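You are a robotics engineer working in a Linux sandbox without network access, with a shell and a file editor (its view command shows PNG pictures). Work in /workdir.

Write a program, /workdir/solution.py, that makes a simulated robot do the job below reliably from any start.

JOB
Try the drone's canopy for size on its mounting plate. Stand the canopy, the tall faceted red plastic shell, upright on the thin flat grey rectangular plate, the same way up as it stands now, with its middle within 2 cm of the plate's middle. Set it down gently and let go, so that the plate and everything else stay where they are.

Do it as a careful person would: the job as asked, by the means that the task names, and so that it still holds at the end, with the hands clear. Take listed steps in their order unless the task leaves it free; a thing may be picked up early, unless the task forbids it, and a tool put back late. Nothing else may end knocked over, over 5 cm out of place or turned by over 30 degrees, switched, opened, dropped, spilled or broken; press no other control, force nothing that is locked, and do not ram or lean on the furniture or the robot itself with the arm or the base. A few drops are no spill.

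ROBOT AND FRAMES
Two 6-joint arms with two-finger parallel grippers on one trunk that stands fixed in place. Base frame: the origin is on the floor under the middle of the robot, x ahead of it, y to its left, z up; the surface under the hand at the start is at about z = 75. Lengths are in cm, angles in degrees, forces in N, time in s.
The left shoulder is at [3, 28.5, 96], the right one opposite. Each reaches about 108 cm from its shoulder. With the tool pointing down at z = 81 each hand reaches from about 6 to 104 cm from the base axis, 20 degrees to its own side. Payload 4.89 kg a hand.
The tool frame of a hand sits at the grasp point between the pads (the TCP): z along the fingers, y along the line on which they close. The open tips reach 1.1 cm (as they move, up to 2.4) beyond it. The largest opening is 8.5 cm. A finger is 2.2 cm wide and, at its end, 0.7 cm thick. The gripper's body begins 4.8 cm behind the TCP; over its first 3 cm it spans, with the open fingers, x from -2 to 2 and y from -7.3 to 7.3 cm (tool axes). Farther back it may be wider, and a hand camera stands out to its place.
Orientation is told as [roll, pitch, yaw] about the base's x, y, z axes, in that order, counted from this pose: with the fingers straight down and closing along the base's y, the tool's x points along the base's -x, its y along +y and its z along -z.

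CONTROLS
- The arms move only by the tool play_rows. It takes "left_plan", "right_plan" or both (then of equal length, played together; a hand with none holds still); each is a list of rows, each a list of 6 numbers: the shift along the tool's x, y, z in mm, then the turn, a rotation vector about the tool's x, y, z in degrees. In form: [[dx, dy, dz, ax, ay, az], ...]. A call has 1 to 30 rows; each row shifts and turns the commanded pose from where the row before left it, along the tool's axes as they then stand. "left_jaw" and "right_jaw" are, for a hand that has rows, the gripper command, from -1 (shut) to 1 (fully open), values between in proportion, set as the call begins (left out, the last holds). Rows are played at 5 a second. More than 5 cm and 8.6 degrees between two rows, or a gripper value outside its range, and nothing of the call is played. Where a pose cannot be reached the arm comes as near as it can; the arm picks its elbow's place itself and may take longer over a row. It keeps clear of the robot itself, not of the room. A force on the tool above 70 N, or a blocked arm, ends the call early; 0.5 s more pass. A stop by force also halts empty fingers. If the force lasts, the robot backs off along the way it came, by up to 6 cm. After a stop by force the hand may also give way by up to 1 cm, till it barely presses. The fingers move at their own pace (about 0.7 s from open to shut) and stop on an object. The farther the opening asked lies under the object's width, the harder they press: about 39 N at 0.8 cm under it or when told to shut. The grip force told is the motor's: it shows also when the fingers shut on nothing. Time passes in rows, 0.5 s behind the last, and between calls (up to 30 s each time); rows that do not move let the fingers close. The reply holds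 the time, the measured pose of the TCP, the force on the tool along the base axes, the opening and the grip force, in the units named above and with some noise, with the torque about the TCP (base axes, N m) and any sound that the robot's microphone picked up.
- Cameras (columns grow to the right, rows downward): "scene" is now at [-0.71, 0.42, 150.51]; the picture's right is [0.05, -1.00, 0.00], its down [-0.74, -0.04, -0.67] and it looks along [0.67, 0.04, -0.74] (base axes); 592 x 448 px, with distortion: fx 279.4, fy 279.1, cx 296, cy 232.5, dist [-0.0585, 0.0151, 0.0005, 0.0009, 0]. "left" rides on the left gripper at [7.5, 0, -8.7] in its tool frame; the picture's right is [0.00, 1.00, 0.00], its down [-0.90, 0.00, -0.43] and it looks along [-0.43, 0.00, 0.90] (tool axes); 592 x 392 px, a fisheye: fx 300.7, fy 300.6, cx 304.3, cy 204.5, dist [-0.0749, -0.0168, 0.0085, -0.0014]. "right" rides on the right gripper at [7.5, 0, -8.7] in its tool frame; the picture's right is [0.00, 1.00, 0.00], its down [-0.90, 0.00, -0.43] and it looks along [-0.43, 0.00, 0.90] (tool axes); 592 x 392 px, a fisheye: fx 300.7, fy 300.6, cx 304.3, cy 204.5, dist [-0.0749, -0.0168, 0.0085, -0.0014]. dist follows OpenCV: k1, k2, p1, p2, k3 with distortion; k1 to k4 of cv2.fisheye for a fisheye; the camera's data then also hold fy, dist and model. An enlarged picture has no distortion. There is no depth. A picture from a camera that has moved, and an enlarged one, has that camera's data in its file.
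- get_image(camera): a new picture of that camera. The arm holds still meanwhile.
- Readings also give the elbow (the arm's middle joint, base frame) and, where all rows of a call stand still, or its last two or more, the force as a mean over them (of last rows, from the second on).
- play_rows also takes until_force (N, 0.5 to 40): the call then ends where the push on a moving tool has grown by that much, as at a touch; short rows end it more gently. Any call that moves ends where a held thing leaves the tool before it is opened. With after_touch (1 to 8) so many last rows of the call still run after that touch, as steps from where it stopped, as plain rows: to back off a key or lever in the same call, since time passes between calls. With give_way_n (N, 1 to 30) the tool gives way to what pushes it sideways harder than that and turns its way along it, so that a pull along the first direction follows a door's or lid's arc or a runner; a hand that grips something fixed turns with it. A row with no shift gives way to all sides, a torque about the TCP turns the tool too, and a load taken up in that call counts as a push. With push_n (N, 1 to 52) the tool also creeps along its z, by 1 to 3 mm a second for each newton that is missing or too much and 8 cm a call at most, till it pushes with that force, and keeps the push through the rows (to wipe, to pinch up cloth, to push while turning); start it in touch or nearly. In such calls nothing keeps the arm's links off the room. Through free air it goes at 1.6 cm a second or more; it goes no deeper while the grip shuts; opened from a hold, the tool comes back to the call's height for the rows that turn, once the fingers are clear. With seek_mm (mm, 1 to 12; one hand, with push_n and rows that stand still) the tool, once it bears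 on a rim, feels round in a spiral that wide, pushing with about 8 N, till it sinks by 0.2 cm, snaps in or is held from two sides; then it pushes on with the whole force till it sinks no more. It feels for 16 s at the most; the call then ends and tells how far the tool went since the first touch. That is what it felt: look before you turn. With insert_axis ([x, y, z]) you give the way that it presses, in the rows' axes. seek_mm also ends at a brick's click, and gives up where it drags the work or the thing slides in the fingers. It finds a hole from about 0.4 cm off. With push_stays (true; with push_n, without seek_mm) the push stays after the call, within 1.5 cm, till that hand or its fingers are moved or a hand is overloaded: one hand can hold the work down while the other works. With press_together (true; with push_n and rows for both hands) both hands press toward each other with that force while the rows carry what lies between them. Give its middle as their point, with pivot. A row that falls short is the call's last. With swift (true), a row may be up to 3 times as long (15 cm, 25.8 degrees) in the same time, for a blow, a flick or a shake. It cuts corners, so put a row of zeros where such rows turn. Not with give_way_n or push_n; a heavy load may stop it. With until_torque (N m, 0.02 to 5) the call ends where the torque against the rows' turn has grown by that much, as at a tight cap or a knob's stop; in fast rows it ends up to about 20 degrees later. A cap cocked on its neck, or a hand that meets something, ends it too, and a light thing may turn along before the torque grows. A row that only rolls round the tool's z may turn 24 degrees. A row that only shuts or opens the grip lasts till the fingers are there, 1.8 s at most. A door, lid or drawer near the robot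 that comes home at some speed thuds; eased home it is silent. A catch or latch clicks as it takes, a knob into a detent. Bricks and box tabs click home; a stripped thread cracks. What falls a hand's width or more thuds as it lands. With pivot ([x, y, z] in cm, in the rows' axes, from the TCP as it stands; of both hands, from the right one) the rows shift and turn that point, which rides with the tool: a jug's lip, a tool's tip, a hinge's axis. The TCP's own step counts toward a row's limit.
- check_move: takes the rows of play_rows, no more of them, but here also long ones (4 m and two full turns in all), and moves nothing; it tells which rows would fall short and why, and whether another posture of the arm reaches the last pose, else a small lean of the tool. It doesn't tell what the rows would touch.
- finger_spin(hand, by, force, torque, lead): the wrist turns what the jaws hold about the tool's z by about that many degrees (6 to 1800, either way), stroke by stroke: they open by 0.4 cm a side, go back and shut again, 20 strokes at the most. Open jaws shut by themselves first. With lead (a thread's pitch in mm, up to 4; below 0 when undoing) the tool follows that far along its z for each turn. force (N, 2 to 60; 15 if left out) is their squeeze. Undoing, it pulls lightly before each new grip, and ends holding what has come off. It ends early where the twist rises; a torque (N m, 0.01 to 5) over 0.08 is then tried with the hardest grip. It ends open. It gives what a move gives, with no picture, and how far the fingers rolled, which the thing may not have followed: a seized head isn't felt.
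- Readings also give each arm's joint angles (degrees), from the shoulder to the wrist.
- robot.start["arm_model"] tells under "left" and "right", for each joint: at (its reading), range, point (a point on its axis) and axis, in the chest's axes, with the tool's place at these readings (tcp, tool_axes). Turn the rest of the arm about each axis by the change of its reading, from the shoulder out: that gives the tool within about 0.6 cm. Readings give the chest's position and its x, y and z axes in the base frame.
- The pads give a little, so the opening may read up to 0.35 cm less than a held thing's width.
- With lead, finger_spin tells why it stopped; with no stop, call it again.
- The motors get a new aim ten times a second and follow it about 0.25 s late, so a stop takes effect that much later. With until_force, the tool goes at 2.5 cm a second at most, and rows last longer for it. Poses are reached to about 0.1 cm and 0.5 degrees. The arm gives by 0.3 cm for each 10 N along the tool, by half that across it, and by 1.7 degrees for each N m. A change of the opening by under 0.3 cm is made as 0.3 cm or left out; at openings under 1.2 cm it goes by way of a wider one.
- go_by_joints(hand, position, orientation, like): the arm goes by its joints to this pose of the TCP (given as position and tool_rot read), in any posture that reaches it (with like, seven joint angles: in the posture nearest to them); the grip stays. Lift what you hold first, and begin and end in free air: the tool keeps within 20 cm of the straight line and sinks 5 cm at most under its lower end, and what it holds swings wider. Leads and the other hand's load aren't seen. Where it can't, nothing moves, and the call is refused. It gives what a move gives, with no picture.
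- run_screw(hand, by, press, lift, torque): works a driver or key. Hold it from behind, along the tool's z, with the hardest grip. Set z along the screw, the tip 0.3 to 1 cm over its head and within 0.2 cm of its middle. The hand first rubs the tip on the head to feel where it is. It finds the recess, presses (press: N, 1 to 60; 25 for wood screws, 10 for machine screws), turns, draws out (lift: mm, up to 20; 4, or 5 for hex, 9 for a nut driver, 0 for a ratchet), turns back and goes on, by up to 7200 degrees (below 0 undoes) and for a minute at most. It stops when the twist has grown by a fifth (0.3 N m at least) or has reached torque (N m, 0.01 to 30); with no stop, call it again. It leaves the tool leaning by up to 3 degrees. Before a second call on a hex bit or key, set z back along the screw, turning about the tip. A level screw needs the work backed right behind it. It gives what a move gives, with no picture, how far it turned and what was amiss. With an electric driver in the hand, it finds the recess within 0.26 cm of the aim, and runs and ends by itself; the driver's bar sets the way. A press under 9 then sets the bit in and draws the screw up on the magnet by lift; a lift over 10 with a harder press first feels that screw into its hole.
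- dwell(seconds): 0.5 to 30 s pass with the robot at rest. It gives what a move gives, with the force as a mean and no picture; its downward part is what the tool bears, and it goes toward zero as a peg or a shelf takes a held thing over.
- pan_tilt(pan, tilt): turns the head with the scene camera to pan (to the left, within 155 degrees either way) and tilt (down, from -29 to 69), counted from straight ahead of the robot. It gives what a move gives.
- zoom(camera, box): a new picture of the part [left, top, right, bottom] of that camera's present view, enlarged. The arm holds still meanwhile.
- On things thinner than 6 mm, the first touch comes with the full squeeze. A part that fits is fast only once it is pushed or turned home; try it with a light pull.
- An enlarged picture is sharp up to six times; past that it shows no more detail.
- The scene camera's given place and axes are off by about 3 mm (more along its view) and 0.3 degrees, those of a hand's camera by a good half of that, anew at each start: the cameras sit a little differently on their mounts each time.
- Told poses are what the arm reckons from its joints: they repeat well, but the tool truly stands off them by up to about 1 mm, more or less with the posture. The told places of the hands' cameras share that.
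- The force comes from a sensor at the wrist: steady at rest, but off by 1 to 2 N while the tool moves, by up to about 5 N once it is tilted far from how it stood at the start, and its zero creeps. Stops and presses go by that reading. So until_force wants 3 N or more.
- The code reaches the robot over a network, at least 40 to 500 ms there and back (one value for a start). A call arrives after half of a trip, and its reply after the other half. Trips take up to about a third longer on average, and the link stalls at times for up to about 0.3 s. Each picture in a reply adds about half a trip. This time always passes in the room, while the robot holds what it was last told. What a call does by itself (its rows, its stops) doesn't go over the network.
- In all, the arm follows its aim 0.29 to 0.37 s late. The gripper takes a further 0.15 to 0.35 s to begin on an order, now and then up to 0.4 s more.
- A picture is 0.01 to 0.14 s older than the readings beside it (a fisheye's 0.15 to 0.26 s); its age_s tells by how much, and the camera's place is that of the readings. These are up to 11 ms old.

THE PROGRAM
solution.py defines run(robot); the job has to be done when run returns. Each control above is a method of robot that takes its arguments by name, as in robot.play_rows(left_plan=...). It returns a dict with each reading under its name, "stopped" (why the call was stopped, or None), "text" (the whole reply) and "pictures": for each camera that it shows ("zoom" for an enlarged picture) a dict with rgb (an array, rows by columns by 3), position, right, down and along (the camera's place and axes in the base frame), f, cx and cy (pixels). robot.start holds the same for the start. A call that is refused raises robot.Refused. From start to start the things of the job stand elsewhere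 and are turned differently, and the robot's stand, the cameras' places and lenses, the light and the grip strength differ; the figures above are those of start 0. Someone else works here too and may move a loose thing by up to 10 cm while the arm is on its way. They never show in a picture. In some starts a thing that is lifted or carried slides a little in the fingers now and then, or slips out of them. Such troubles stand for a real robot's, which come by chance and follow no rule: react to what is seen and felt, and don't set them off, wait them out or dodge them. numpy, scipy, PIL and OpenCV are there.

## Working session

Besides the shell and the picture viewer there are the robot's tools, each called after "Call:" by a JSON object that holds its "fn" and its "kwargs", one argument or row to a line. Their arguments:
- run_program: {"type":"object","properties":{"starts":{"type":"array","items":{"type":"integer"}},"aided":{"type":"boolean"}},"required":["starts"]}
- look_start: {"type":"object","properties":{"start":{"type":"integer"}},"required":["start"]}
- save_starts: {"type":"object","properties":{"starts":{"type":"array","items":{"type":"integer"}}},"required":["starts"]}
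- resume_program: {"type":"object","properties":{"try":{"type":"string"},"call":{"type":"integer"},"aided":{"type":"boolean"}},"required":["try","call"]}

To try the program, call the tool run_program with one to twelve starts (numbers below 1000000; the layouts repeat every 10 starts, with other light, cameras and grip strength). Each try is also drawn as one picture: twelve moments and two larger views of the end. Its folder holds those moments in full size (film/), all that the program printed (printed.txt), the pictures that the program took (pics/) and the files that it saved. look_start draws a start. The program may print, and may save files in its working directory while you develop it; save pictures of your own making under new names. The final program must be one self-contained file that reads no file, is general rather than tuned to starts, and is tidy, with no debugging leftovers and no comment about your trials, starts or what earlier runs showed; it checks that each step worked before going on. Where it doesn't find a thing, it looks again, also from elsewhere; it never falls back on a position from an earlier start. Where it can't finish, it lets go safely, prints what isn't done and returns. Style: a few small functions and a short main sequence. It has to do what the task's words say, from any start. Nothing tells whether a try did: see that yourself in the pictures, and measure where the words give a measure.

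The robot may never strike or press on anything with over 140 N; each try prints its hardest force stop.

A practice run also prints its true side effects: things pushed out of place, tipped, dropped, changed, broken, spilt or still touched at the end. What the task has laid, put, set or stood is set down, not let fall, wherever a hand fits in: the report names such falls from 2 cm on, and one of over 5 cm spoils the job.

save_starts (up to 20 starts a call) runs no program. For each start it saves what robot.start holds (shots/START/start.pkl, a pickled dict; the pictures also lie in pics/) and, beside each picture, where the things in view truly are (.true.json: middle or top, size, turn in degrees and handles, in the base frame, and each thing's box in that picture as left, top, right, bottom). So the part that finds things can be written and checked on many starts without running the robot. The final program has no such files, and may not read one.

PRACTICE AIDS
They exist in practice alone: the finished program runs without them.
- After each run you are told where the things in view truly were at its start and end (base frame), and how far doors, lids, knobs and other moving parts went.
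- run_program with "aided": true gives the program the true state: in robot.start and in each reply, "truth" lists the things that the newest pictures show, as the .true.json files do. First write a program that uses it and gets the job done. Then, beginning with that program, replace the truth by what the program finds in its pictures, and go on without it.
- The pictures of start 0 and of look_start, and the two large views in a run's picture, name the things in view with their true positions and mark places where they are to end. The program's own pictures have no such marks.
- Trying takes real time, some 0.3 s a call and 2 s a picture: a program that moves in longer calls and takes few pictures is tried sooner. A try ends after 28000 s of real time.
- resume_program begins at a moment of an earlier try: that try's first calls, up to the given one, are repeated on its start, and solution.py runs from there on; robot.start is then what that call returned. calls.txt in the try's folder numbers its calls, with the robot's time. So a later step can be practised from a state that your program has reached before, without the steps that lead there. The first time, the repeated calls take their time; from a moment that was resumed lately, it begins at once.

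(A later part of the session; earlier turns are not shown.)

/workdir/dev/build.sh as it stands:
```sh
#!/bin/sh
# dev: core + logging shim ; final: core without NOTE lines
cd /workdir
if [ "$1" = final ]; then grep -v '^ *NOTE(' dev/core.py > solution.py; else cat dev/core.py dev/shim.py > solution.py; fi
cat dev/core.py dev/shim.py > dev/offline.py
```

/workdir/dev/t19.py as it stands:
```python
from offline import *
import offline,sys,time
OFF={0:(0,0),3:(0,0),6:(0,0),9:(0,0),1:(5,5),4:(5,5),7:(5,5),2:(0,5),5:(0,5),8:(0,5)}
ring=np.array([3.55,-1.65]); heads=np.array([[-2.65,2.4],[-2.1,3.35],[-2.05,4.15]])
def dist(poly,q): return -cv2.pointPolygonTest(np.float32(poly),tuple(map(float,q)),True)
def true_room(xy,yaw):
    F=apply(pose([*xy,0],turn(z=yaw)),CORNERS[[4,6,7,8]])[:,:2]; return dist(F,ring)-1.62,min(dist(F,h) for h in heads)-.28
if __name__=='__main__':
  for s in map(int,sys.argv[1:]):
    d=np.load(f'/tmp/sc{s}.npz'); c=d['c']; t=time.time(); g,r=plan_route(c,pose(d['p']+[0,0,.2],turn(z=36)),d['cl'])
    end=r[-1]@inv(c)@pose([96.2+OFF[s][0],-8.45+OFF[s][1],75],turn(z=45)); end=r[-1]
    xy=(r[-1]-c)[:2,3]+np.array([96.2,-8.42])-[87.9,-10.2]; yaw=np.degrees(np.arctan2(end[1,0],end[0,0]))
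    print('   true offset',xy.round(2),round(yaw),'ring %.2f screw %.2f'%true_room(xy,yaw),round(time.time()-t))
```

```bash
cd /workdir; sed -n 1,420p dev/core.py
```

```text
"""Stand the red canopy upright on the grey mounting plate (cm, degrees, base frame)."""
import functools
import itertools

import cv2
import numpy as np
from numpy.linalg import inv, norm
from scipy.optimize import least_squares
from scipy.spatial import ConvexHull, cKDTree
from scipy.spatial.transform import Rotation

TABLE = 75.0
SAFE_HEIGHT = TABLE + 24
PLATE_SIZE = np.array([6.0, 4.4])
# The canopy in its own frame, whose origin lies on its foot, right under its middle.
CORNERS = np.array([[4.28, 0.18, 9.35], [3.21, -1.99, 9.36], [-0.28, -2.35, 6.3],
                    [3.85, 1.87, 4.97], [-2.64, 2.69, 0.0], [-3.6, -2.11, 1.16],
                    [-2.2, -3.03, 0.03], [2.53, -2.8, 0.15], [1.99, 1.72, 0.02]])
SHELL = ConvexHull(CORNERS)
FOOT = CORNERS[CORNERS[:, 2] < 0.5]
MIDDLE = np.array([0.0, 0.0, 4.7])
CENTROID = np.array([0.8, -0.5, 3.1])
GRIP_POINT = np.array([1.6, -0.25, 4.8])  # between two nearly parallel facets that face along y
GRIP_WIDTH, OPEN_GAP = 4.7, 6.4
GRIP_TILT, STAND_OFF = 53, 9.0
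LAST_STOP = 6
# How freely the canopy may move: one row for each likely step in (x, y, z, roll, pitch, yaw), turns as cm at 4 cm.
ANY_WAY = 5 * np.eye(6)
STANDING = ANY_WAY[[0, 1, 5]]
BETWEEN_PADS = np.diag([0.7, 0.15, 0.7, 0.15, 0.5, 0.2])
ATTEMPTS = 6


class Trouble(Exception):
    """A step did not work; the message tells what was seen or felt."""


# ---------------------------------------------------------------- poses and cameras

def turn(x=0, y=0, z=0):
    return Rotation.from_euler("xyz", [x, y, z], degrees=True)


def pose(position=(0, 0, 0), rotation=Rotation.identity()):
    matrix = np.eye(4)
    matrix[:3, :3], matrix[:3, 3] = rotation.as_matrix(), position
    return matrix


def apply(matrix, points):
    return points @ matrix[..., :3, :3].swapaxes(-1, -2) + matrix[..., None, :3, 3]


def at_height(matrix, z):
    return pose([0, 0, z - matrix[2, 3]]) @ matrix


def heading(matrix):
    return np.degrees(np.arctan2(matrix[1, 0], matrix[0, 0]))


def glide(start, goal, steps):
    """Evenly spaced poses on the straight way from start to goal, both included."""
    shares = np.linspace(0, 1, steps + 1)[:, None]
    swing = Rotation.from_matrix(goal[:3, :3] @ start[:3, :3].T).as_rotvec()
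    poses = start + shares[..., None] * (goal - start)
    poses[:, :3, :3] = Rotation.from_rotvec(shares * swing).as_matrix() @ start[:3, :3]
    return poses


def camera_axes(cam):
    return np.array([cam["right"], cam["down"], cam["along"]], float)


def on_hand(cam):
    return cam.get("model") == "fisheye"


def intrinsics(cam):
    matrix = np.array([[cam["f"], 0, cam["cx"]], [0, cam.get("fy", cam["f"]), cam["cy"]], [0, 0, 1]])
    return matrix, np.array(cam.get("dist", np.zeros(4)), float)


def project(cam, points):
    local = (points.reshape(-1, 1, 3) - cam["position"]) @ camera_axes(cam).T
    local[..., 2] = np.maximum(local[..., 2], 0.1)
    lens = cv2.fisheye if on_hand(cam) else cv2
    pixels = lens.projectPoints(local, np.zeros(3), np.zeros(3), *intrinsics(cam))[0]
    return pixels.reshape(points.shape[:-1] + (2,))


def unproject(cam, pixels):
    """Pixels as points of the camera's plane at unit distance."""
    lens = cv2.fisheye if on_hand(cam) else cv2
    return lens.undistortPoints(np.array(pixels, float).reshape(-1, 1, 2), *intrinsics(cam))


def point_at(cam, pixel, z):
    ray = np.append(unproject(cam, pixel), 1) @ camera_axes(cam)
    return cam["position"] + ray * (z - cam["position"][2]) / min(ray[2], -0.01)


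def picture(robot, camera):
    return robot.get_image(camera=camera)["pictures"][camera]


def zoom_on(robot, camera, point):
    cam, size = picture(robot, camera), np.array([100, 76])
    corner = np.clip(project(cam, point) - size / 2, 0, cam["rgb"].shape[1::-1] - size).astype(int)
    return robot.zoom(camera=camera, box=[*corner.tolist(), *(corner + size).tolist()])["pictures"]["zoom"]


def level_view(cam, centre, step, size):
    """Log colours on a level square (rows along x, columns along y), and where the picture shows it."""
    offsets = (np.mgrid[:size, :size].transpose(1, 2, 0) - size / 2) * step
    pixels = project(cam, np.dstack([offsets, np.zeros((size, size))]) + centre).astype(np.float32)
    shown = ((pixels > 2) & (pixels < np.array(cam["rgb"].shape[1::-1]) - 3)).all(-1)
    if on_hand(cam):
        across, down = np.moveaxis((pixels - [cam["cx"], cam["cy"]]) / cam["f"], -1, 0)
        fingers = (down > 0.55) | (down > 0.1) & (abs(across) > 0.24)
        shown &= (np.hypot(across, down) < 0.93) & ~fingers
    colours = cv2.remap(cam["rgb"], pixels, None, cv2.INTER_CUBIC).astype(np.float32)
    return np.log(cv2.GaussianBlur(colours, (0, 0), 0.7) + 25), shown[..., None]


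# ---------------------------------------------------------------- seeing the canopy

def red_patches(cam):
    """Outlines of the most saturated red patches, the largest first."""
    rgb = cv2.GaussianBlur(cam["rgb"].astype(np.float32), (0, 0), 0.8)
    redness = (rgb[..., 0] - rgb[..., 1:].max(-1)) / (rgb[..., 0] + 10)
    level = max(0.45, 0.68 * cv2.erode(redness, np.ones((5, 5))).max())
    mask = cv2.morphologyEx((redness > level).astype(np.uint8), cv2.MORPH_OPEN, np.ones((3, 3)))
    outlines = cv2.findContours(mask, cv2.RETR_EXTERNAL, cv2.CHAIN_APPROX_NONE)[0]
    return [o[:, 0] for o in sorted(outlines, key=cv2.contourArea, reverse=True) if len(o) > 25]


def patch_edges(cam, outline):
    """Pixels on a patch's rim and ridges, but none at the hand's palm or its soft shadow."""
    rgb = cam["rgb"].astype(np.float32)
    region = cv2.dilate(cv2.fillPoly(np.zeros(rgb.shape[:2], np.uint8), [outline], 1), np.ones((7, 7)))
    fine, coarse = (np.array(np.gradient(cv2.GaussianBlur(rgb, (0, 0), blur), axis=(1, 0))) for blur in (1.3, 4))
    if on_hand(cam):
        region[int(cam["cy"] + 0.52 * cam["f"]):] = 0
        region &= norm(fine, axis=(0, 3)) > 1.7 * norm(coarse, axis=(0, 3))
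    pixels = np.argwhere(cv2.Canny(*np.int16(fine * 100), 170, 300, L2gradient=True) * region)[:, ::-1]
    return pixels[::max(1, len(pixels) // 150)]


def edges_near(cams, point):
    """For each picture that has one, the edges of the largest red patch close to the point."""
    found = []
    for cam in cams:
        pixel, reach = tuple(project(cam, point)), 3 * cam["f"] / norm(point - cam["position"])
        near = [o for o in red_patches(cam) if cv2.pointPolygonTest(o, pixel, True) > -reach]
        pixels = patch_edges(cam, near[0]) if near else []
        if len(pixels) > 30:
            found.append((cam, unproject(cam, pixels)))
    return found


def edge_gaps(canopy, edges):
    """How far each edge point lies from the nearest edge that the canopy would show."""
    gaps = []
    for cam, points in edges:
        local = (apply(canopy, CORNERS) - cam["position"]) @ camera_axes(cam).T
        facing = SHELL.equations @ inv(canopy) @ [*cam["position"], 1] > 0
        triangles = (local[:, :2] / np.maximum(local[:, 2:], 0.5))[SHELL.simplices[facing]]
        starts, spans = triangles.reshape(-1, 2), (np.roll(triangles, 1, 1) - triangles).reshape(-1, 2)
        along = np.clip(((points - starts) * spans).sum(-1) / (spans ** 2).sum(-1), 0, 1)
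        apart = norm(points - starts - along[..., None] * spans, axis=-1)
        gaps.append(apart.min(1, initial=1) * norm(local.mean(0)))
    return np.concatenate(gaps)


def fit_canopy(guess, edges, freedom):
    """The share of the edges that the best pose near the guess explains, and that pose."""
    def moved(values):
        change = values @ freedom
        return guess @ pose(CENTROID + change[:3], Rotation.from_rotvec(change[3:] / 4)) @ pose(-CENTROID)

    def misfit(values, scale):
        return np.r_[np.sqrt(np.log1p((edge_gaps(moved(values), edges) / scale) ** 2)), 3 * values]

    if not edges:
        return 0.0, guess
    values = np.zeros(len(freedom))
    for scale in (0.4, 0.08):
        values = least_squares(misfit, values, args=(scale,), max_nfev=25).x
    return np.mean(edge_gaps(moved(values), edges) < 0.2), moved(values)


def filled(canopy, edges):
    """How much of the canopy's outline the edges enclose, on average over the pictures."""
    def area(points):
        return cv2.contourArea(cv2.convexHull(np.float32(points)))

    return np.mean([area(points) / area(unproject(cam, project(cam, apply(canopy, CORNERS)))) for cam, points in edges])


def find_canopy(cams):
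    """The pose of the standing canopy in these pictures, or None."""
    for outline in red_patches(cams[-1])[:3]:
        centre = point_at(cams[-1], outline.mean(0), TABLE + CENTROID[2])
        edges = edges_near(cams, centre)
        guesses = [pose(centre, turn(z=yaw)) @ pose(-CENTROID) for yaw in range(0, 360, 30)]
        share, canopy = max((fit_canopy(guess, edges, STANDING) for guess in guesses), key=lambda fit: fit[0])
        if len(edges) > 1:
            share, canopy = fit_canopy(canopy, edges, ANY_WAY)
        NOTE("find_canopy", share, len(edges), filled(canopy, edges) if edges else 0, canopy)
        if share > 0.75 and 2 * len(edges) > len(cams) and filled(canopy, edges) > 0.6:
            return canopy
    return None


def track_canopy(cam, expected, freedom, drops=(0,)):
    """The canopy's pose in a picture, and how far its corners are from where they were expected."""
    edges = edges_near([cam], apply(expected, CENTROID)[0])
    fits = [fit_canopy(pose([0, 0, -sunk]) @ expected, edges, freedom) for sunk in drops]
    share, canopy = next(fit for fit in fits if fit[0] > max(share for share, _ in fits) - 0.08)
    NOTE("track", share, canopy, norm(apply(canopy - expected, CORNERS), axis=1).max())
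    if share < 0.5:
        raise Trouble("the canopy is not seen where it should be")
    return canopy, norm(apply(canopy - expected, CORNERS), axis=1).max()


# ---------------------------------------------------------------- seeing the plate

def edge_field(cams, centre, size):
    """Mean edge direction over the pictures, on a level square with 1 mm pixels."""
    total, count = 0, 0
    for cam in cams:
        colours, shown = level_view(cam, centre, 0.1, size)
        slope = np.dstack(np.gradient(cv2.GaussianBlur(colours.mean(-1), (0, 0), 1.0)))
        total += shown * slope / np.sqrt((slope ** 2).sum(-1, keepdims=True) + 0.03 ** 2)
        count += shown
    return np.float32(total / np.maximum(count, min(2, len(cams))))


def whole_plate(ends, flanks, face):
    return (np.mean(ends + flanks, 0) + np.min(ends + flanks, 0)) / 2 - face


def plate_corner(ends, flanks, face):
    return np.minimum(np.max(ends, 0), np.max(flanks, 0))


def match_plate(cams, centre, size, heights, yaws, rate=whole_plate):
    """Score, middle and yaw of the plate-sized rectangle whose edges and plain face rate best."""
    long, wide = (PLATE_SIZE * 5).round().astype(int)
    matches = []
    for z in heights:
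        field = edge_field(cams, [*centre[:2], z], size)
        for yaw in yaws:
            axes = np.float32(turn(z=yaw).as_matrix()[:2, :2])
            turned = cv2.warpAffine(field, cv2.getRotationMatrix2D((size / 2, size / 2), -yaw, 1), (size, size)) @ axes
            ends = abs(cv2.blur(turned[..., 0], (2 * wide - 3, 1)))
            flanks = abs(cv2.blur(turned[..., 1], (1, 2 * long - 3)))
            face = cv2.blur(norm(turned, axis=-1), (2 * wide - 9, 2 * long - 9))
            score = rate([np.roll(ends, s, 0) for s in (long, -long)], [np.roll(flanks, s, 1) for s in (wide, -wide)], face)
            score = score[long + 4:-long - 4, long + 4:-long - 4]
            peak = np.unravel_index(score.argmax(), score.shape) - np.array(score.shape) / 2
            matches.append((score.max(), np.append(centre[:2] + axes @ peak * 0.1, z), yaw))
    return max(matches, key=lambda match: match[0])


def find_plate(cams, centre):
    """The pose of the plate's top, if the pictures show the whole plate, else None."""
    _, middle, yaw = match_plate(cams, centre, 560, [TABLE + 0.3, TABLE + 1.0], range(0, 180, 4))
    score, middle, yaw = match_plate(cams, middle, 110, TABLE + np.arange(-0.4, 2.1, 0.15), range(yaw - 4, yaw + 5))
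    NOTE("plate", score, middle, yaw)
    return pose(middle + [0, 0, 0.2], turn(z=yaw)) if score > 0.3 else None


def glimpse_plate(robot, plate):
    """Where the head sees the plate's middle, even with the hand over it; None if it is not near this pose."""
    middle, yaw = plate[:3, 3], heading(plate)
    cam = zoom_on(robot, "scene", middle)
    score, seen, _ = match_plate([cam], middle, 108, middle[2:], yaw + np.arange(-2, 4), plate_corner)
    NOTE("glimpse", score, seen)
    return seen if score > 0.5 else None


# ---------------------------------------------------------------- seeing what is in the way

def sweep_edges(view, others, heights):
    """The edge points of one levelled view, each at the height where the other views agree with it."""
    def patches(image, cells):
        values = cv2.remap(image, np.float32(cells), None, cv2.INTER_LINEAR).reshape(len(cells), -1)
        return values / np.sqrt(np.einsum("ij,ij->i", values, values) + 0.0075)[:, None]

    origin, detail, edges, focal = view
    middle = len(detail) / 2
    cells = np.float32(edges[:, None, ::-1] + np.mgrid[-2:3, -2:3].reshape(2, -1).T)
    own, scores = patches(detail, cells), []
    for z in heights:
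        matches = []
        for place, image, _, _ in others:
            scale = float((origin[2] - z) / (place[2] - z))
            shift = middle * (1 - scale) + focal * (origin - place)[1::-1] / (place[2] - z)
            matches.append(np.einsum("ij,ij->i", own, patches(image, cells * scale + np.float32(shift))))
        scores.append(np.sort(matches, 0)[1:].mean(0))
    z, best = heights[np.argmax(scores, 0)], np.max(scores, 0)
    rival = np.where(abs(heights[:, None] - z) > 1.3, scores, 0).max(0)
    points = np.c_[origin[:2] + (edges - middle) / focal * (origin[2] - z)[:, None], z]
    return points[(best > 0.4) & (rival < best - 0.1)]


def edge_cloud(cams, canopy, focal=280, size=560):
    """Points on the edges of the things around the canopy that several views confirm."""
    views = []
    for cam in cams:
        origin = cam["position"]
        colours, shown = level_view(cam, origin - [0, 0, 1], 1 / focal, size)
        rays = apply(canopy, CENTROID + 1.12 * (CORNERS - CENTROID)) - origin
        outline = cv2.convexHull(np.int32(size / 2 - focal * rays[:, 1::-1] / rays[:, 2:]))
        edges = cv2.Canny(np.uint8((colours - 3.2) * 100), 20, 40, L2gradient=True) * shown[..., 0]
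        edges = np.argwhere(cv2.fillConvexPoly(edges, outline, 0))[::2]
        views.append((origin, (colours - cv2.GaussianBlur(colours, (0, 0), 2.5)) * shown, edges, focal))
    heights = np.arange(TABLE - 1, SAFE_HEIGHT, 0.25)
    clouds = [sweep_edges(view, views[:i] + views[i + 1:], heights) for i, view in enumerate(views)]
    points = np.vstack(clouds)
    points = points[sum(cKDTree(cloud).query(points)[0] < 0.35 for cloud in clouds) >= 3]
    return points[cKDTree(points).query(points, 14)[0][:, -1] < 1.2]


# ---------------------------------------------------------------- planning the way

GRIP = pose(GRIP_POINT, turn(180, -GRIP_TILT))


def hand_balls(gap):
    """The hand with its wrist and camera as balls (x, y, z, radius) in the tool's frame."""
    finger = [(x, gap / 2 + 0.5, z, 0.75) for x in (-0.45, 0.45) for z in (1.3, 0.2, -1)]
    finger += [(0, gap / 2 + 1.4, -2.4, 1.4), (0, gap / 2 + 1.9, -4.2, 1.5),
               (0, 3.5, -6, 1.9), (0, 5.8, -6.3, 1.3), (0, 5.8, -8.3, 1.3)]
    body = [(0, 0, -7, 2.2), (0, 0, -10.5, 4), (0, 0, -14, 4), (0, 0, -18, 4.3), (0, 0, -22, 4.3),
            (0, 0, -25, 6), (-9, 0, -24, 8), (7.5, 0, -8.7, 2.4)]
    return np.vstack([finger, np.multiply(finger, [1, -1, 1, 1]), body])


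def canopy_gaps(canopy, points):
    """How far the points lie outside the canopy."""
    planes = SHELL.equations @ inv(canopy)
    return (planes[..., :3] @ points.T + planes[..., 3:]).max(-2)


def way_out(tool):
    """From a grip, the tool's poses back along the fingers and then up."""
    back = tool @ pose([0, 0, -STAND_OFF])
    return [tool, back, at_height(back, SAFE_HEIGHT)]


def least(gaps):
    """The smallest gap along the last axis, with little weight on single stray points."""
    return np.sort(gaps)[..., :6].mean(-1) if gaps.shape[-1] else np.inf


def shortfall(gaps, wanted):
    return (np.maximum(wanted - gaps, 0) ** 2).sum()


def way_through(stops):
    return np.vstack([glide(start, goal, 1 + int(norm((goal - start)[:3, 3]) / 0.9)) for start, goal in zip(stops, stops[1:])])


def hand_room(tools, gap, obstacles):
    balls = hand_balls(gap)
    return (obstacles.query(apply(tools, balls[:, :3]))[0] - balls[:, 3]).min()


def leaning(canopy, roll, pitch, yaw):
    return canopy @ pose(GRIP_POINT, turn(roll, pitch, yaw)) @ pose(-GRIP_POINT)


def foot_at(canopy, z):
    return pose([0, 0, z - apply(canopy, CORNERS)[:, 2].min()]) @ canopy


def sort_cloud(cloud, canopy, plate):
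    """The points of things that stand up, without stray clusters, and of marks that lie flat beside the plate."""
    cloud = cloud[canopy_gaps(canopy, cloud) > np.interp(cloud[:, 2] - canopy[2, 3], [2, 9], [0.5, 1.9])]
    local = apply(inv(plate), cloud)
    standing = cloud[local[:, 2] > 1]
    standing = standing[cKDTree(standing).query(standing, 60)[0][:, -1] < 3]
    flat = cloud[(local[:, 2] <= 1) & ((abs(local[:, :2]) - PLATE_SIZE / 2).max(1) > 0.45)]
    return standing, flat[cKDTree(standing[:, :2]).query(flat[:, :2])[0] > 1.5]


def plan_landing(canopy, plate, standing, flat):
    """The canopy's pose on the plate: clear of what stands near and of whatever may lie flat beside it."""
    standing, flat = (apply(inv(plate), points[norm(points - plate[:3, 3], axis=1) < 8]) for points in (standing, flat))
    flat[:, 2] = 1
    steps = np.arange(-1.2, 1.21, 0.1)
    shifts = [pose([x, y, 0]) for x in steps for y in steps if np.hypot(x, y) < 1.18]
    spins = [pose(rotation=turn(z=heading(canopy) - heading(plate) + yaw)) for yaw in range(-30, 31, 5)]

    def cost(landing):
        overhang = shortfall(PLATE_SIZE / 2 - abs(apply(landing, FOOT)[:, :2]), 0)
        return (overhang + 150 * shortfall(least(canopy_gaps(landing, standing)), 0.2)
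                + 6 * shortfall(least(canopy_gaps(landing, flat)), 1.5))

    return plate @ min((shift @ spin for shift in shifts for spin in spins), key=cost)


def plan_grip(canopy, landing, obstacles):
    """The canopy's pose as the closing fingers will lean it, where the hand has no room to come in straight."""
    def room(place):
        return hand_room(way_through(way_out(place @ GRIP)), OPEN_GAP, obstacles)

    def cost(lean):
        return shortfall(room(leaning(canopy, *lean)), 0.5) + norm(lean) / 12

    lean = min(itertools.product((0, 7, -7, 13, -13), [0], (0, 10, -10, 20, -20)), key=cost)
    NOTE("grip", lean, room(leaning(canopy, *lean)), room(landing))
    if min(room(leaning(canopy, *lean)), room(landing)) < -0.7:
        raise Trouble("the hand has no room to take the canopy")
    return leaning(canopy, *lean)
```

```bash
cd /workdir; sed -n 420,700p dev/core.py; cat dev/shim.py; cat dev/drop.py; cat dev/lg.sh
```

```text
def make_route(start, landing, plate, lift, bow, roll, pitch, yaw):
    """The canopy's stops: up, across in a bow with the hand leaning away from it, and over the landing's roomy side."""
    height = max(start[2, 3], landing[2, 3]) + lift
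    over = foot_at(pose(0.6 * (landing - plate)[:3, 3]) @ landing, height)
    aside = np.cross((over - start)[:3, 3], [0, 0, 1])
    aside *= bow / max(norm(aside), 4)
    side = np.sign(aside @ landing[:3, 1])
    midway = [pose(at[:3, 3] + aside, turn(z=heading(at))) for at in glide(start, over, LAST_STOP)[1:-1]]
    return [foot_at(start, height), *(foot_at(leaning(at, side * roll, pitch, side * yaw), height) for at in midway), over]


def plan_route(start, landing, plate, obstacles, grip):
    """The way to the plate that keeps the canopy low and leads round what stands in between."""
    def cost(shape):
        lift, bow, roll, pitch, _ = shape
        way = way_through(make_route(start, landing, plate, *shape))[2:]
        crowding = shortfall(canopy_gaps(way, near).min(0), 1)
        crowding += 40 * shortfall(hand_room(way @ grip, GRIP_WIDTH, obstacles), 1.1)
        return crowding + 30 * lift + 0.3 * abs(bow) + 0.6 * roll + abs(pitch - 4)

    near = obstacles.data[np.minimum(canopy_gaps(start, obstacles.data), canopy_gaps(landing, obstacles.data)) < 5]
    shape = min(itertools.product((1, 3.2), np.arange(-4, 4.1, 0.5), (0, 3, 6, 10), (4, 0, -4), (0, 12)), key=cost)
    NOTE("route", cost(shape), shape, [(least(canopy_gaps(w, near).min(0)).round(2), hand_room(w @ grip, GRIP_WIDTH, obstacles).round(2)) for w in [way_through(make_route(start, landing, plate, *shape))[2:]]], "off", (landing - plate)[:2, 3], heading(landing))
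    if cost(shape) > 200:
        raise Trouble("no clear way to the plate is seen")
    return make_route(start, landing, plate, *shape)


# ---------------------------------------------------------------- the arm

class Hand:
    """One arm, moved along straight lines that end at an unexpected touch."""

    def __init__(self, robot, side):
        self.robot, self.side, self.reply = robot, side, robot.start

    def read(self, name):
        return self.reply[f"{self.side}_{name}"]

    def tool(self):
        return pose(self.read("position"), turn(*self.read("tool_rot")) * turn(y=180))

    def holds(self):
        return self.read("gripper_force") > 5 and self.read("finger_gap") > 0.8

    def picture(self):
        return picture(self.robot, self.side)

    def play(self, rows, **options):
        self.reply = self.robot.play_rows(**{f"{self.side}_plan": rows}, **options)
        return self.reply["stopped"]

    def set_gap(self, gap):
        self.play([[0] * 6] * 6, **{f"{self.side}_jaw": gap / 4.25 - 1})

    def feel_to(self, goal, step, force):
        """Go toward a pose in steps of this length; tell why the arm stopped early, if it did."""
        change = inv(self.tool()) @ goal
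        angle = np.degrees(Rotation.from_matrix(change[:3, :3]).magnitude())
        poses = glide(self.tool(), goal, 1 + int(max(norm(change[:3, 3]) / step, angle / 6)))
        steps = inv(poses[:-1]) @ poses[1:]
        rows = np.c_[10 * steps[:, :3, 3], Rotation.from_matrix(steps[:, :3, :3]).as_rotvec(degrees=True)].tolist()
        for first in range(0, len(rows), 30):
            if self.play(rows[first:first + 30], until_force=force):
                break
        return self.reply["stopped"]

    def move(self, *goals, step=2.5, force=10):
        for goal in goals:
            stopped = self.feel_to(goal, step, force)
            if stopped or norm((self.tool() - goal)[:3, 3]) > 0.7:
                raise Trouble(stopped or "the arm falls short of its goal")

    def touch_down(self):
        self.feel_to(at_height(self.tool(), TABLE + GRIP_POINT[2] - 1.5), step=0.15, force=3)


class Load:
    """The canopy in the hand, on a route that is planned anew whenever it slides in the fingers."""

    def __init__(self, hand, plan):
        self.hand, self.held, self.plan = hand, inv(GRIP), plan
        self.route, self.passed = None, 0

    def place(self):
        return self.hand.tool() @ self.held

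    def has_slid(self):
        if not self.hand.holds():
            self.hand.set_gap(0)
        if not self.hand.holds():
            raise Trouble("the fingers do not hold the canopy")
        canopy, slide = track_canopy(self.hand.picture(), self.place(), BETWEEN_PADS, drops=(0, 1, 2))
        self.held = inv(self.hand.tool()) @ canopy
        return slide > 0.35

    def carry_to(self, last):
        """Go from stop to stop; after a slide, begin again at the stop that was passed last."""
        way = 1 if last > self.passed else -1
        for _ in range(ATTEMPTS):
            self.route = self.route or self.plan(inv(self.held))
            for index in range(self.passed, last + way, way):
                stopped = self.hand.feel_to(self.route[index] @ inv(self.held), step=0.4, force=6)
                if self.has_slid():
                    self.route = None
                    break
                if stopped:
                    raise Trouble(stopped)
                self.passed = index
            else:
                return
        raise Trouble("the canopy keeps sliding in the fingers")

    def set_down(self, landing):
        if not self.hand.feel_to(foot_at(landing, landing[2, 3] + 0.5) @ inv(self.held), step=0.2, force=3):
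            self.hand.touch_down()
        self.has_slid()


# ---------------------------------------------------------------- the job

def spot_canopy(robot, last_seen=None):
    """The canopy's rough pose from the head, or else from a hand's camera, or else as last seen."""
    for pan, camera in [(0, "scene"), (-30, "scene"), (30, "scene"), (0, "right"), (0, "left")]:
        robot.pan_tilt(pan=pan, tilt=40)
        cam = picture(robot, camera)
        for outline in red_patches(cam)[:3]:
            canopy = find_canopy([zoom_on(robot, camera, point_at(cam, outline.mean(0), TABLE + MIDDLE[2]))])
            if canopy is not None:
                return canopy
    return last_seen


def survey(hand, canopy, spread):
    """Pictures of the canopy's surroundings from a ring of places above its near side."""
    inward = 1 if hand.side == "right" else -1
    frame = pose([*canopy[:2, 3], SAFE_HEIGHT], turn(z=45 * inward))
    cams = []
    for angle in np.radians(range(60, 361, 50)):
        place = [-6 + 10 * spread * (np.cos(angle) - 1), inward * (7 * spread * np.sin(angle) - 2), 0]
        hand.move(frame @ pose(place, turn(180, -35)))
        cams.append(hand.picture())
    return cams


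def hides(canopy, plate):
    return norm((plate - canopy)[:3, 3]) < 6.5


def locate(hand, canopy, plate, spread):
    """Survey pictures with the poses of the canopy and the plate; a plate that the canopy hides keeps its pose."""
    cams = survey(hand, canopy, spread)
    canopy = find_canopy(cams)
    if canopy is None:
        raise Trouble("the canopy is not seen clearly")
    seen = find_plate(cams, canopy[:3, 3])
    if seen is None and (plate is None or not hides(canopy, plate)):
        raise Trouble("the plate is not found")
    return cams, canopy, plate if seen is None else seen


def stands_on(canopy, plate):
    middle = apply(inv(plate) @ canopy, MIDDLE)[0] - MIDDLE
    NOTE("stands_on", middle, norm(middle[:2]), np.degrees(np.arccos(canopy[2, 2])))
    return norm(middle[:2]) < 1.65 and abs(middle[2]) < 0.75 and canopy[2, 2] > np.cos(np.radians(7))


def grasp(hand, canopy, tool):
    """Shut the fingers at this pose, after seeing on the way there that the canopy still stands as it did."""
    _, back, above = way_out(tool)
    hand.move(above)
    for goal, step, force in ((back, 2.5, 8), (tool, 1, 5)):
        hand.move(goal, step=step, force=force)
        if track_canopy(hand.picture(), canopy, STANDING)[1] > 0.7:
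            raise Trouble("the canopy has moved")
    hand.set_gap(0)


def check_plate(robot, plate, seen_before):
    if seen_before is not None:
        seen = glimpse_plate(robot, plate)
        if seen is None or norm(seen - seen_before) > 0.7:
            raise Trouble("the plate is not seen where it was")


def move_canopy(hand, canopy, plate, cams):
    """Carry the canopy onto the plate and let go; at any trouble on the way, carry it back."""
    plate_seen = None if hides(canopy, plate) else glimpse_plate(hand.robot, plate)
    standing, flat = sort_cloud(edge_cloud(cams, canopy), canopy, plate)
    landing, obstacles = plan_landing(canopy, plate, standing, flat), cKDTree(standing)
    start = plan_grip(canopy, landing, obstacles)
    grasp(hand, canopy, start @ GRIP)
    load = Load(hand, functools.partial(plan_route, start, landing, plate, obstacles))
    load.has_slid()
    try:
        for stop in (LAST_STOP - 2, LAST_STOP):
            check_plate(hand.robot, plate, plate_seen)
            load.carry_to(stop)
        load.set_down(landing)
        if not stands_on(load.place(), plate):
            raise Trouble("the canopy has not come to rest on the plate")
    except Trouble:
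        if hand.holds():
            load.carry_to(0)
        raise
    hand.set_gap(OPEN_GAP)


def withdraw(hand):
    """Set down whatever is still held, let go and rise clear of everything."""
    if hand.holds():
        hand.touch_down()
    hand.set_gap(OPEN_GAP)
    if hand.tool()[2, 3] < TABLE + 14:
        hand.feel_to(way_out(hand.tool())[1], step=1, force=10)
    hand.feel_to(at_height(hand.tool(), max(SAFE_HEIGHT, hand.tool()[2, 3])), step=2.5, force=10)


def run(robot):
    canopy, plate, spread = spot_canopy(robot), None, 1
    if canopy is None:
        print("Not done: the canopy is not found.")
        return
    hand = Hand(robot, "right" if heading(canopy) > 0 else "left")
    withdraw(hand)
    for tries_left in reversed(range(ATTEMPTS)):
        try:
            cams, canopy, plate = locate(hand, canopy, plate, spread)
            if stands_on(canopy, plate):
                print("Done: the canopy stands on the plate.")
                return
            if tries_left:
                move_canopy(hand, canopy, plate, cams)
                canopy = plate
            withdraw(hand)
        except (Trouble, robot.Refused) as trouble:
            print(f"Looking again: {trouble}.")
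            withdraw(hand)
            canopy, spread = spot_canopy(robot, canopy), 1 + 0.2 * (tries_left % 2)
    print("Not done: the canopy is not seen to stand on the plate.")


import time as _time
np.set_printoptions(legacy="1.25")
_LOG = []
def _fmt(a):
    if isinstance(a, np.ndarray) and a.shape == (4, 4):
        return f"{a[:3,3].round(2)} {Rotation.from_matrix(a[:3,:3]).as_euler('xyz',degrees=True).round(1)}"
    if isinstance(a, (float, np.floating)): return f"{a:.2f}"
    if isinstance(a, np.ndarray): return np.array2string(a.round(2), max_line_width=200, suppress_small=True)
    return str(a)
def NOTE(*a, quiet=False):
    if quiet: return
    _LOG.append(' '.join(map(_fmt, a)))
    if __name__ == 'offline': print(_LOG[-1])
class _Spy:
    def __init__(s, r): s.r = r; s.start = r.start; s.Refused = r.Refused; s.n = 0; s.last = {}
    def __getattr__(s, name):
        def f(**k):
            o = getattr(s.r, name)(**k); s.n += 1
            if name == 'play_rows' and (o['stopped'] or o['right_position'][2] < 95):
                NOTE(' ', s.n, 't', o['t'], o['right_position'], 'F', o['right_force'], 'gap', o['right_finger_gap'], o['right_gripper_force'], (o['stopped'] or '')[:75])
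            for t in o.get('truth', []):
                c = t.get('centre'); key = t['name']
                if not c or not any(w in key for w in ('canopy', 'mounting plate', 'red tail', "painter", 'dispenser', 'soldering iron', 'quadcopter')) or "'s a" in key: continue
                v = np.array([*c, (t.get('yaw') or 0) / 10, (t.get('tilt') or 0) / 10])
                if key not in s.last: s.last[key] = v
                if abs(s.last[key] - v).max() > .15: NOTE('    truth', s.n, key, c, t.get('yaw'), t.get('tilt')); s.last[key] = v
            return o
        return f
_run = run
def run(robot):
    import builtins
    pr = builtins.print
    builtins.print = lambda *a: (NOTE('PRINT', *a), pr(*a))
    t = _time.process_time()
    try: _run(_Spy(robot))
    finally:
        builtins.print = pr
        NOTE('cpu', _time.process_time() - t)
        open('log.txt', 'w').write('\n'.join(_LOG) + '\n')

_has_slid = Load.has_slid
_state = {'n': 0}
def _dropping(self):
    k = int(abs(self.hand.robot.start['left_position'][0]) * 100 + .5) % 6 + 1
    if _state['n'] == 0 and self.passed == k - 1 and norm((self.place() - self.route[k])[:3, 3]) < .4:
        _state['n'] = 1; NOTE('DROP at stop', k); self.hand.set_gap(5.05)
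    return _has_slid(self)
Load.has_slid = _dropping
#!/bin/sh
grep -vE "steel screw|^find_canopy|^plate 0" /workdir/runs/$1/log.txt | sed -E 's/stopped in row/STOP/; s/red printed //; s/\(right hand\): //; s/ +/ /g; s/the force on the tool changed.*/force/; s/; the commanded.*//' | cut -c1-130 | sed -n "${2:-1,60}p"
```

```bash
cd /workdir; cat dev/t29.py; cat dev/scene.py; ls /tmp/s_*.npz /tmp/r_*.npz 2>/dev/null | wc -l; ls runs | tail -30 | tr '\n' ' '
```

```text
import offline as O
from offline import *
from t19 import true_room
import glob,time,sys
np.set_printoptions(linewidth=220,suppress=True,legacy='1.25')
for f in (sorted(glob.glob('/tmp/s_*.npz'))[::2]+sorted(glob.glob('/tmp/r_*.npz'))+['/tmp/s_slip11.npz'])[int(sys.argv[1])::2]:
    d=np.load(f); c=d['c']; p=d['p']; t=time.time()
    standing, flat = sort_cloud(d['cl'], c, p)
    l, obs = plan_landing(c, p, standing, flat), cKDTree(standing)
    try:
        start=plan_grip(c,l,obs); plan_route(start,l,p,obs,GRIP)
        if len(sys.argv)>2: plan_route(start,l,p,obs,pose([0,0,1.5])@pose(GRIP_POINT,turn(0,4))@pose(-GRIP_POINT)@GRIP)
    except Trouble as e: print(e)
    print('  ',f[7:-4],round(time.time()-t))
import sys,glob,json,time,os; sys.path.insert(0,'/workdir/dev')
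from offline import *
from PIL import Image
def load(p):
    p=p[:-4] if p.endswith('.png') else p
    c=json.load(open(p+'.json')); c['rgb']=np.array(Image.open(p+'.png').convert('RGB'))
    for k in ('position','right','down','along'): c[k]=np.array(c[k],float)
    return c
def surveycams(run):
    cams=[load(p) for p in sorted(glob.glob(f'/workdir/runs/{run}/pics/*_right.png'))[1:12]]
    return [c for c in cams if c['position'][2]>108 and c['position'][0]>60][:7]
def make(run):
    cams=surveycams(run); c=find_canopy(cams); p=find_plate(cams,c[:3,3]); cl=edge_cloud(cams,c)
    np.savez(f'/tmp/s_{run}.npz',c=c,p=p,cl=cl); print(run,len(cams),len(cl))
if __name__=='__main__':
    for r in sys.argv[1:]: make(r)
24
011_start11 011_start12 011_start13 012_start11 012_start12 012_start13 012_start8 013_start11 013_start13 013_start8 014_start12 014_start13 014_start7 014_start8 015_start100 015_start101 015_start102 015_start103 015_start104 015_start105 015_start106 015_start107 015_start108 015_start109 016_start0 016_start10 016_start12 016_start15 016_start2 016_start5 
```

```bash
cd /workdir; sed -i 's/(0, 3, 6, 10), (4, 0, -4), (0, 12))/(0, 3, 6, 10), (4, 0), (0, 12))/' dev/core.py; dev/build.sh; cd dev; (timeout 550 python t29.py 0 > /tmp/a0.txt 2>&1 &) ; timeout 550 python t29.py 1 > /tmp/a1.txt 2>&1; sleep 5; cat /tmp/a0.txt /tmp/a1.txt | cut -c1-150; nproc
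```

```text
grip (0, 0, 0) 0.14 1.35
route 40.63 (1, 3.5, 10, 4, 0) [(0.57, 1.06)] off [-1.07 -0.4 ] 70.08
   007_start1 5
grip (0, 0, 0) 0.04 1.02
route 40.86 (1, 4.0, 10, 4, 12) [(0.54, 1.09)] off [-0.96 -0.21] 60.27
   007_start5 3
grip (0, 0, 0) 0.23 1.12
route 66.03 (1, 3.0, 10, 0, 0) [(0.33, 1.58)] off [-1.13 -0.32] 55.00
   010_start0 3
grip (0, 0, 0) -0.09 1.30
route 42.72 (1, 4.0, 10, 0, 0) [(0.66, 0.98)] off [-1.07 -0.39] 74.75
   011_start12 3
grip (0, 0, 0) 0.26 1.24
route 40.33 (1, 3.5, 6, 4, 0) [(0.55, 0.95)] off [-1.13 -0.3 ] 54.67
   012_start13 4
grip (0, 0, 0) 0.13 1.36
route 44.71 (1, 3.0, 10, 4, 0) [(0.51, 1.25)] off [-0.66  0.38] 59.89
   013_start8 4
grip (0, 0, 0) 4.47 1.01
route 34.98 (1, 0.5, 0, 4, 0) [(0.55, 2.79)] off [-0.55  0.59] 48.49
   5_2 1
grip (0, 0, 0) 0.05 1.21
route 39.67 (1, 3.5, 10, 4, 0) [(0.62, 0.95)] off [-1.16 -0.1 ] 54.85
   007_start3 4
grip (0, 0, 0) -0.16 0.89
route 72.50 (1, 3.0, 10, 0, 0) [(0.15, 1.89)] off [-1.16 -0.1 ] 50.72
   007_start7 3
grip (0, 0, 0) 0.08 1.29
route 43.06 (1, 3.5, 10, 4, 0) [(0.53, 1.06)] off [-1.07 -0.4 ] 59.63
   011_start10 3
grip (0, 0, 0) 0.09 1.10
route 63.83 (1, 3.0, 10, 0, 0) [(0.33, 1.76)] off [-1.1  -0.18] 54.60
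   012_start11 4
grip (0, 0, 0) 0.05 1.06
route 47.44 (1, 3.5, 10, 4, 0) [(0.47, 1.01)] off [-0.9  -0.29] 59.50
   013_start11 3
grip (13, 0, 10) -0.48 1.32
route 35.45 (1, 1.0, 0, 0, 0) [(0.72, 1.15)] off [-1.07 -0.4 ] 67.69
   5_1 1
grip (7, 0, 0) 0.10 1.39
route 49.54 (1, 0.5, 10, 0, 0) [(0.43, 0.99)] off [-0.65  0.4 ] 58.38
   slip11 4
2
```

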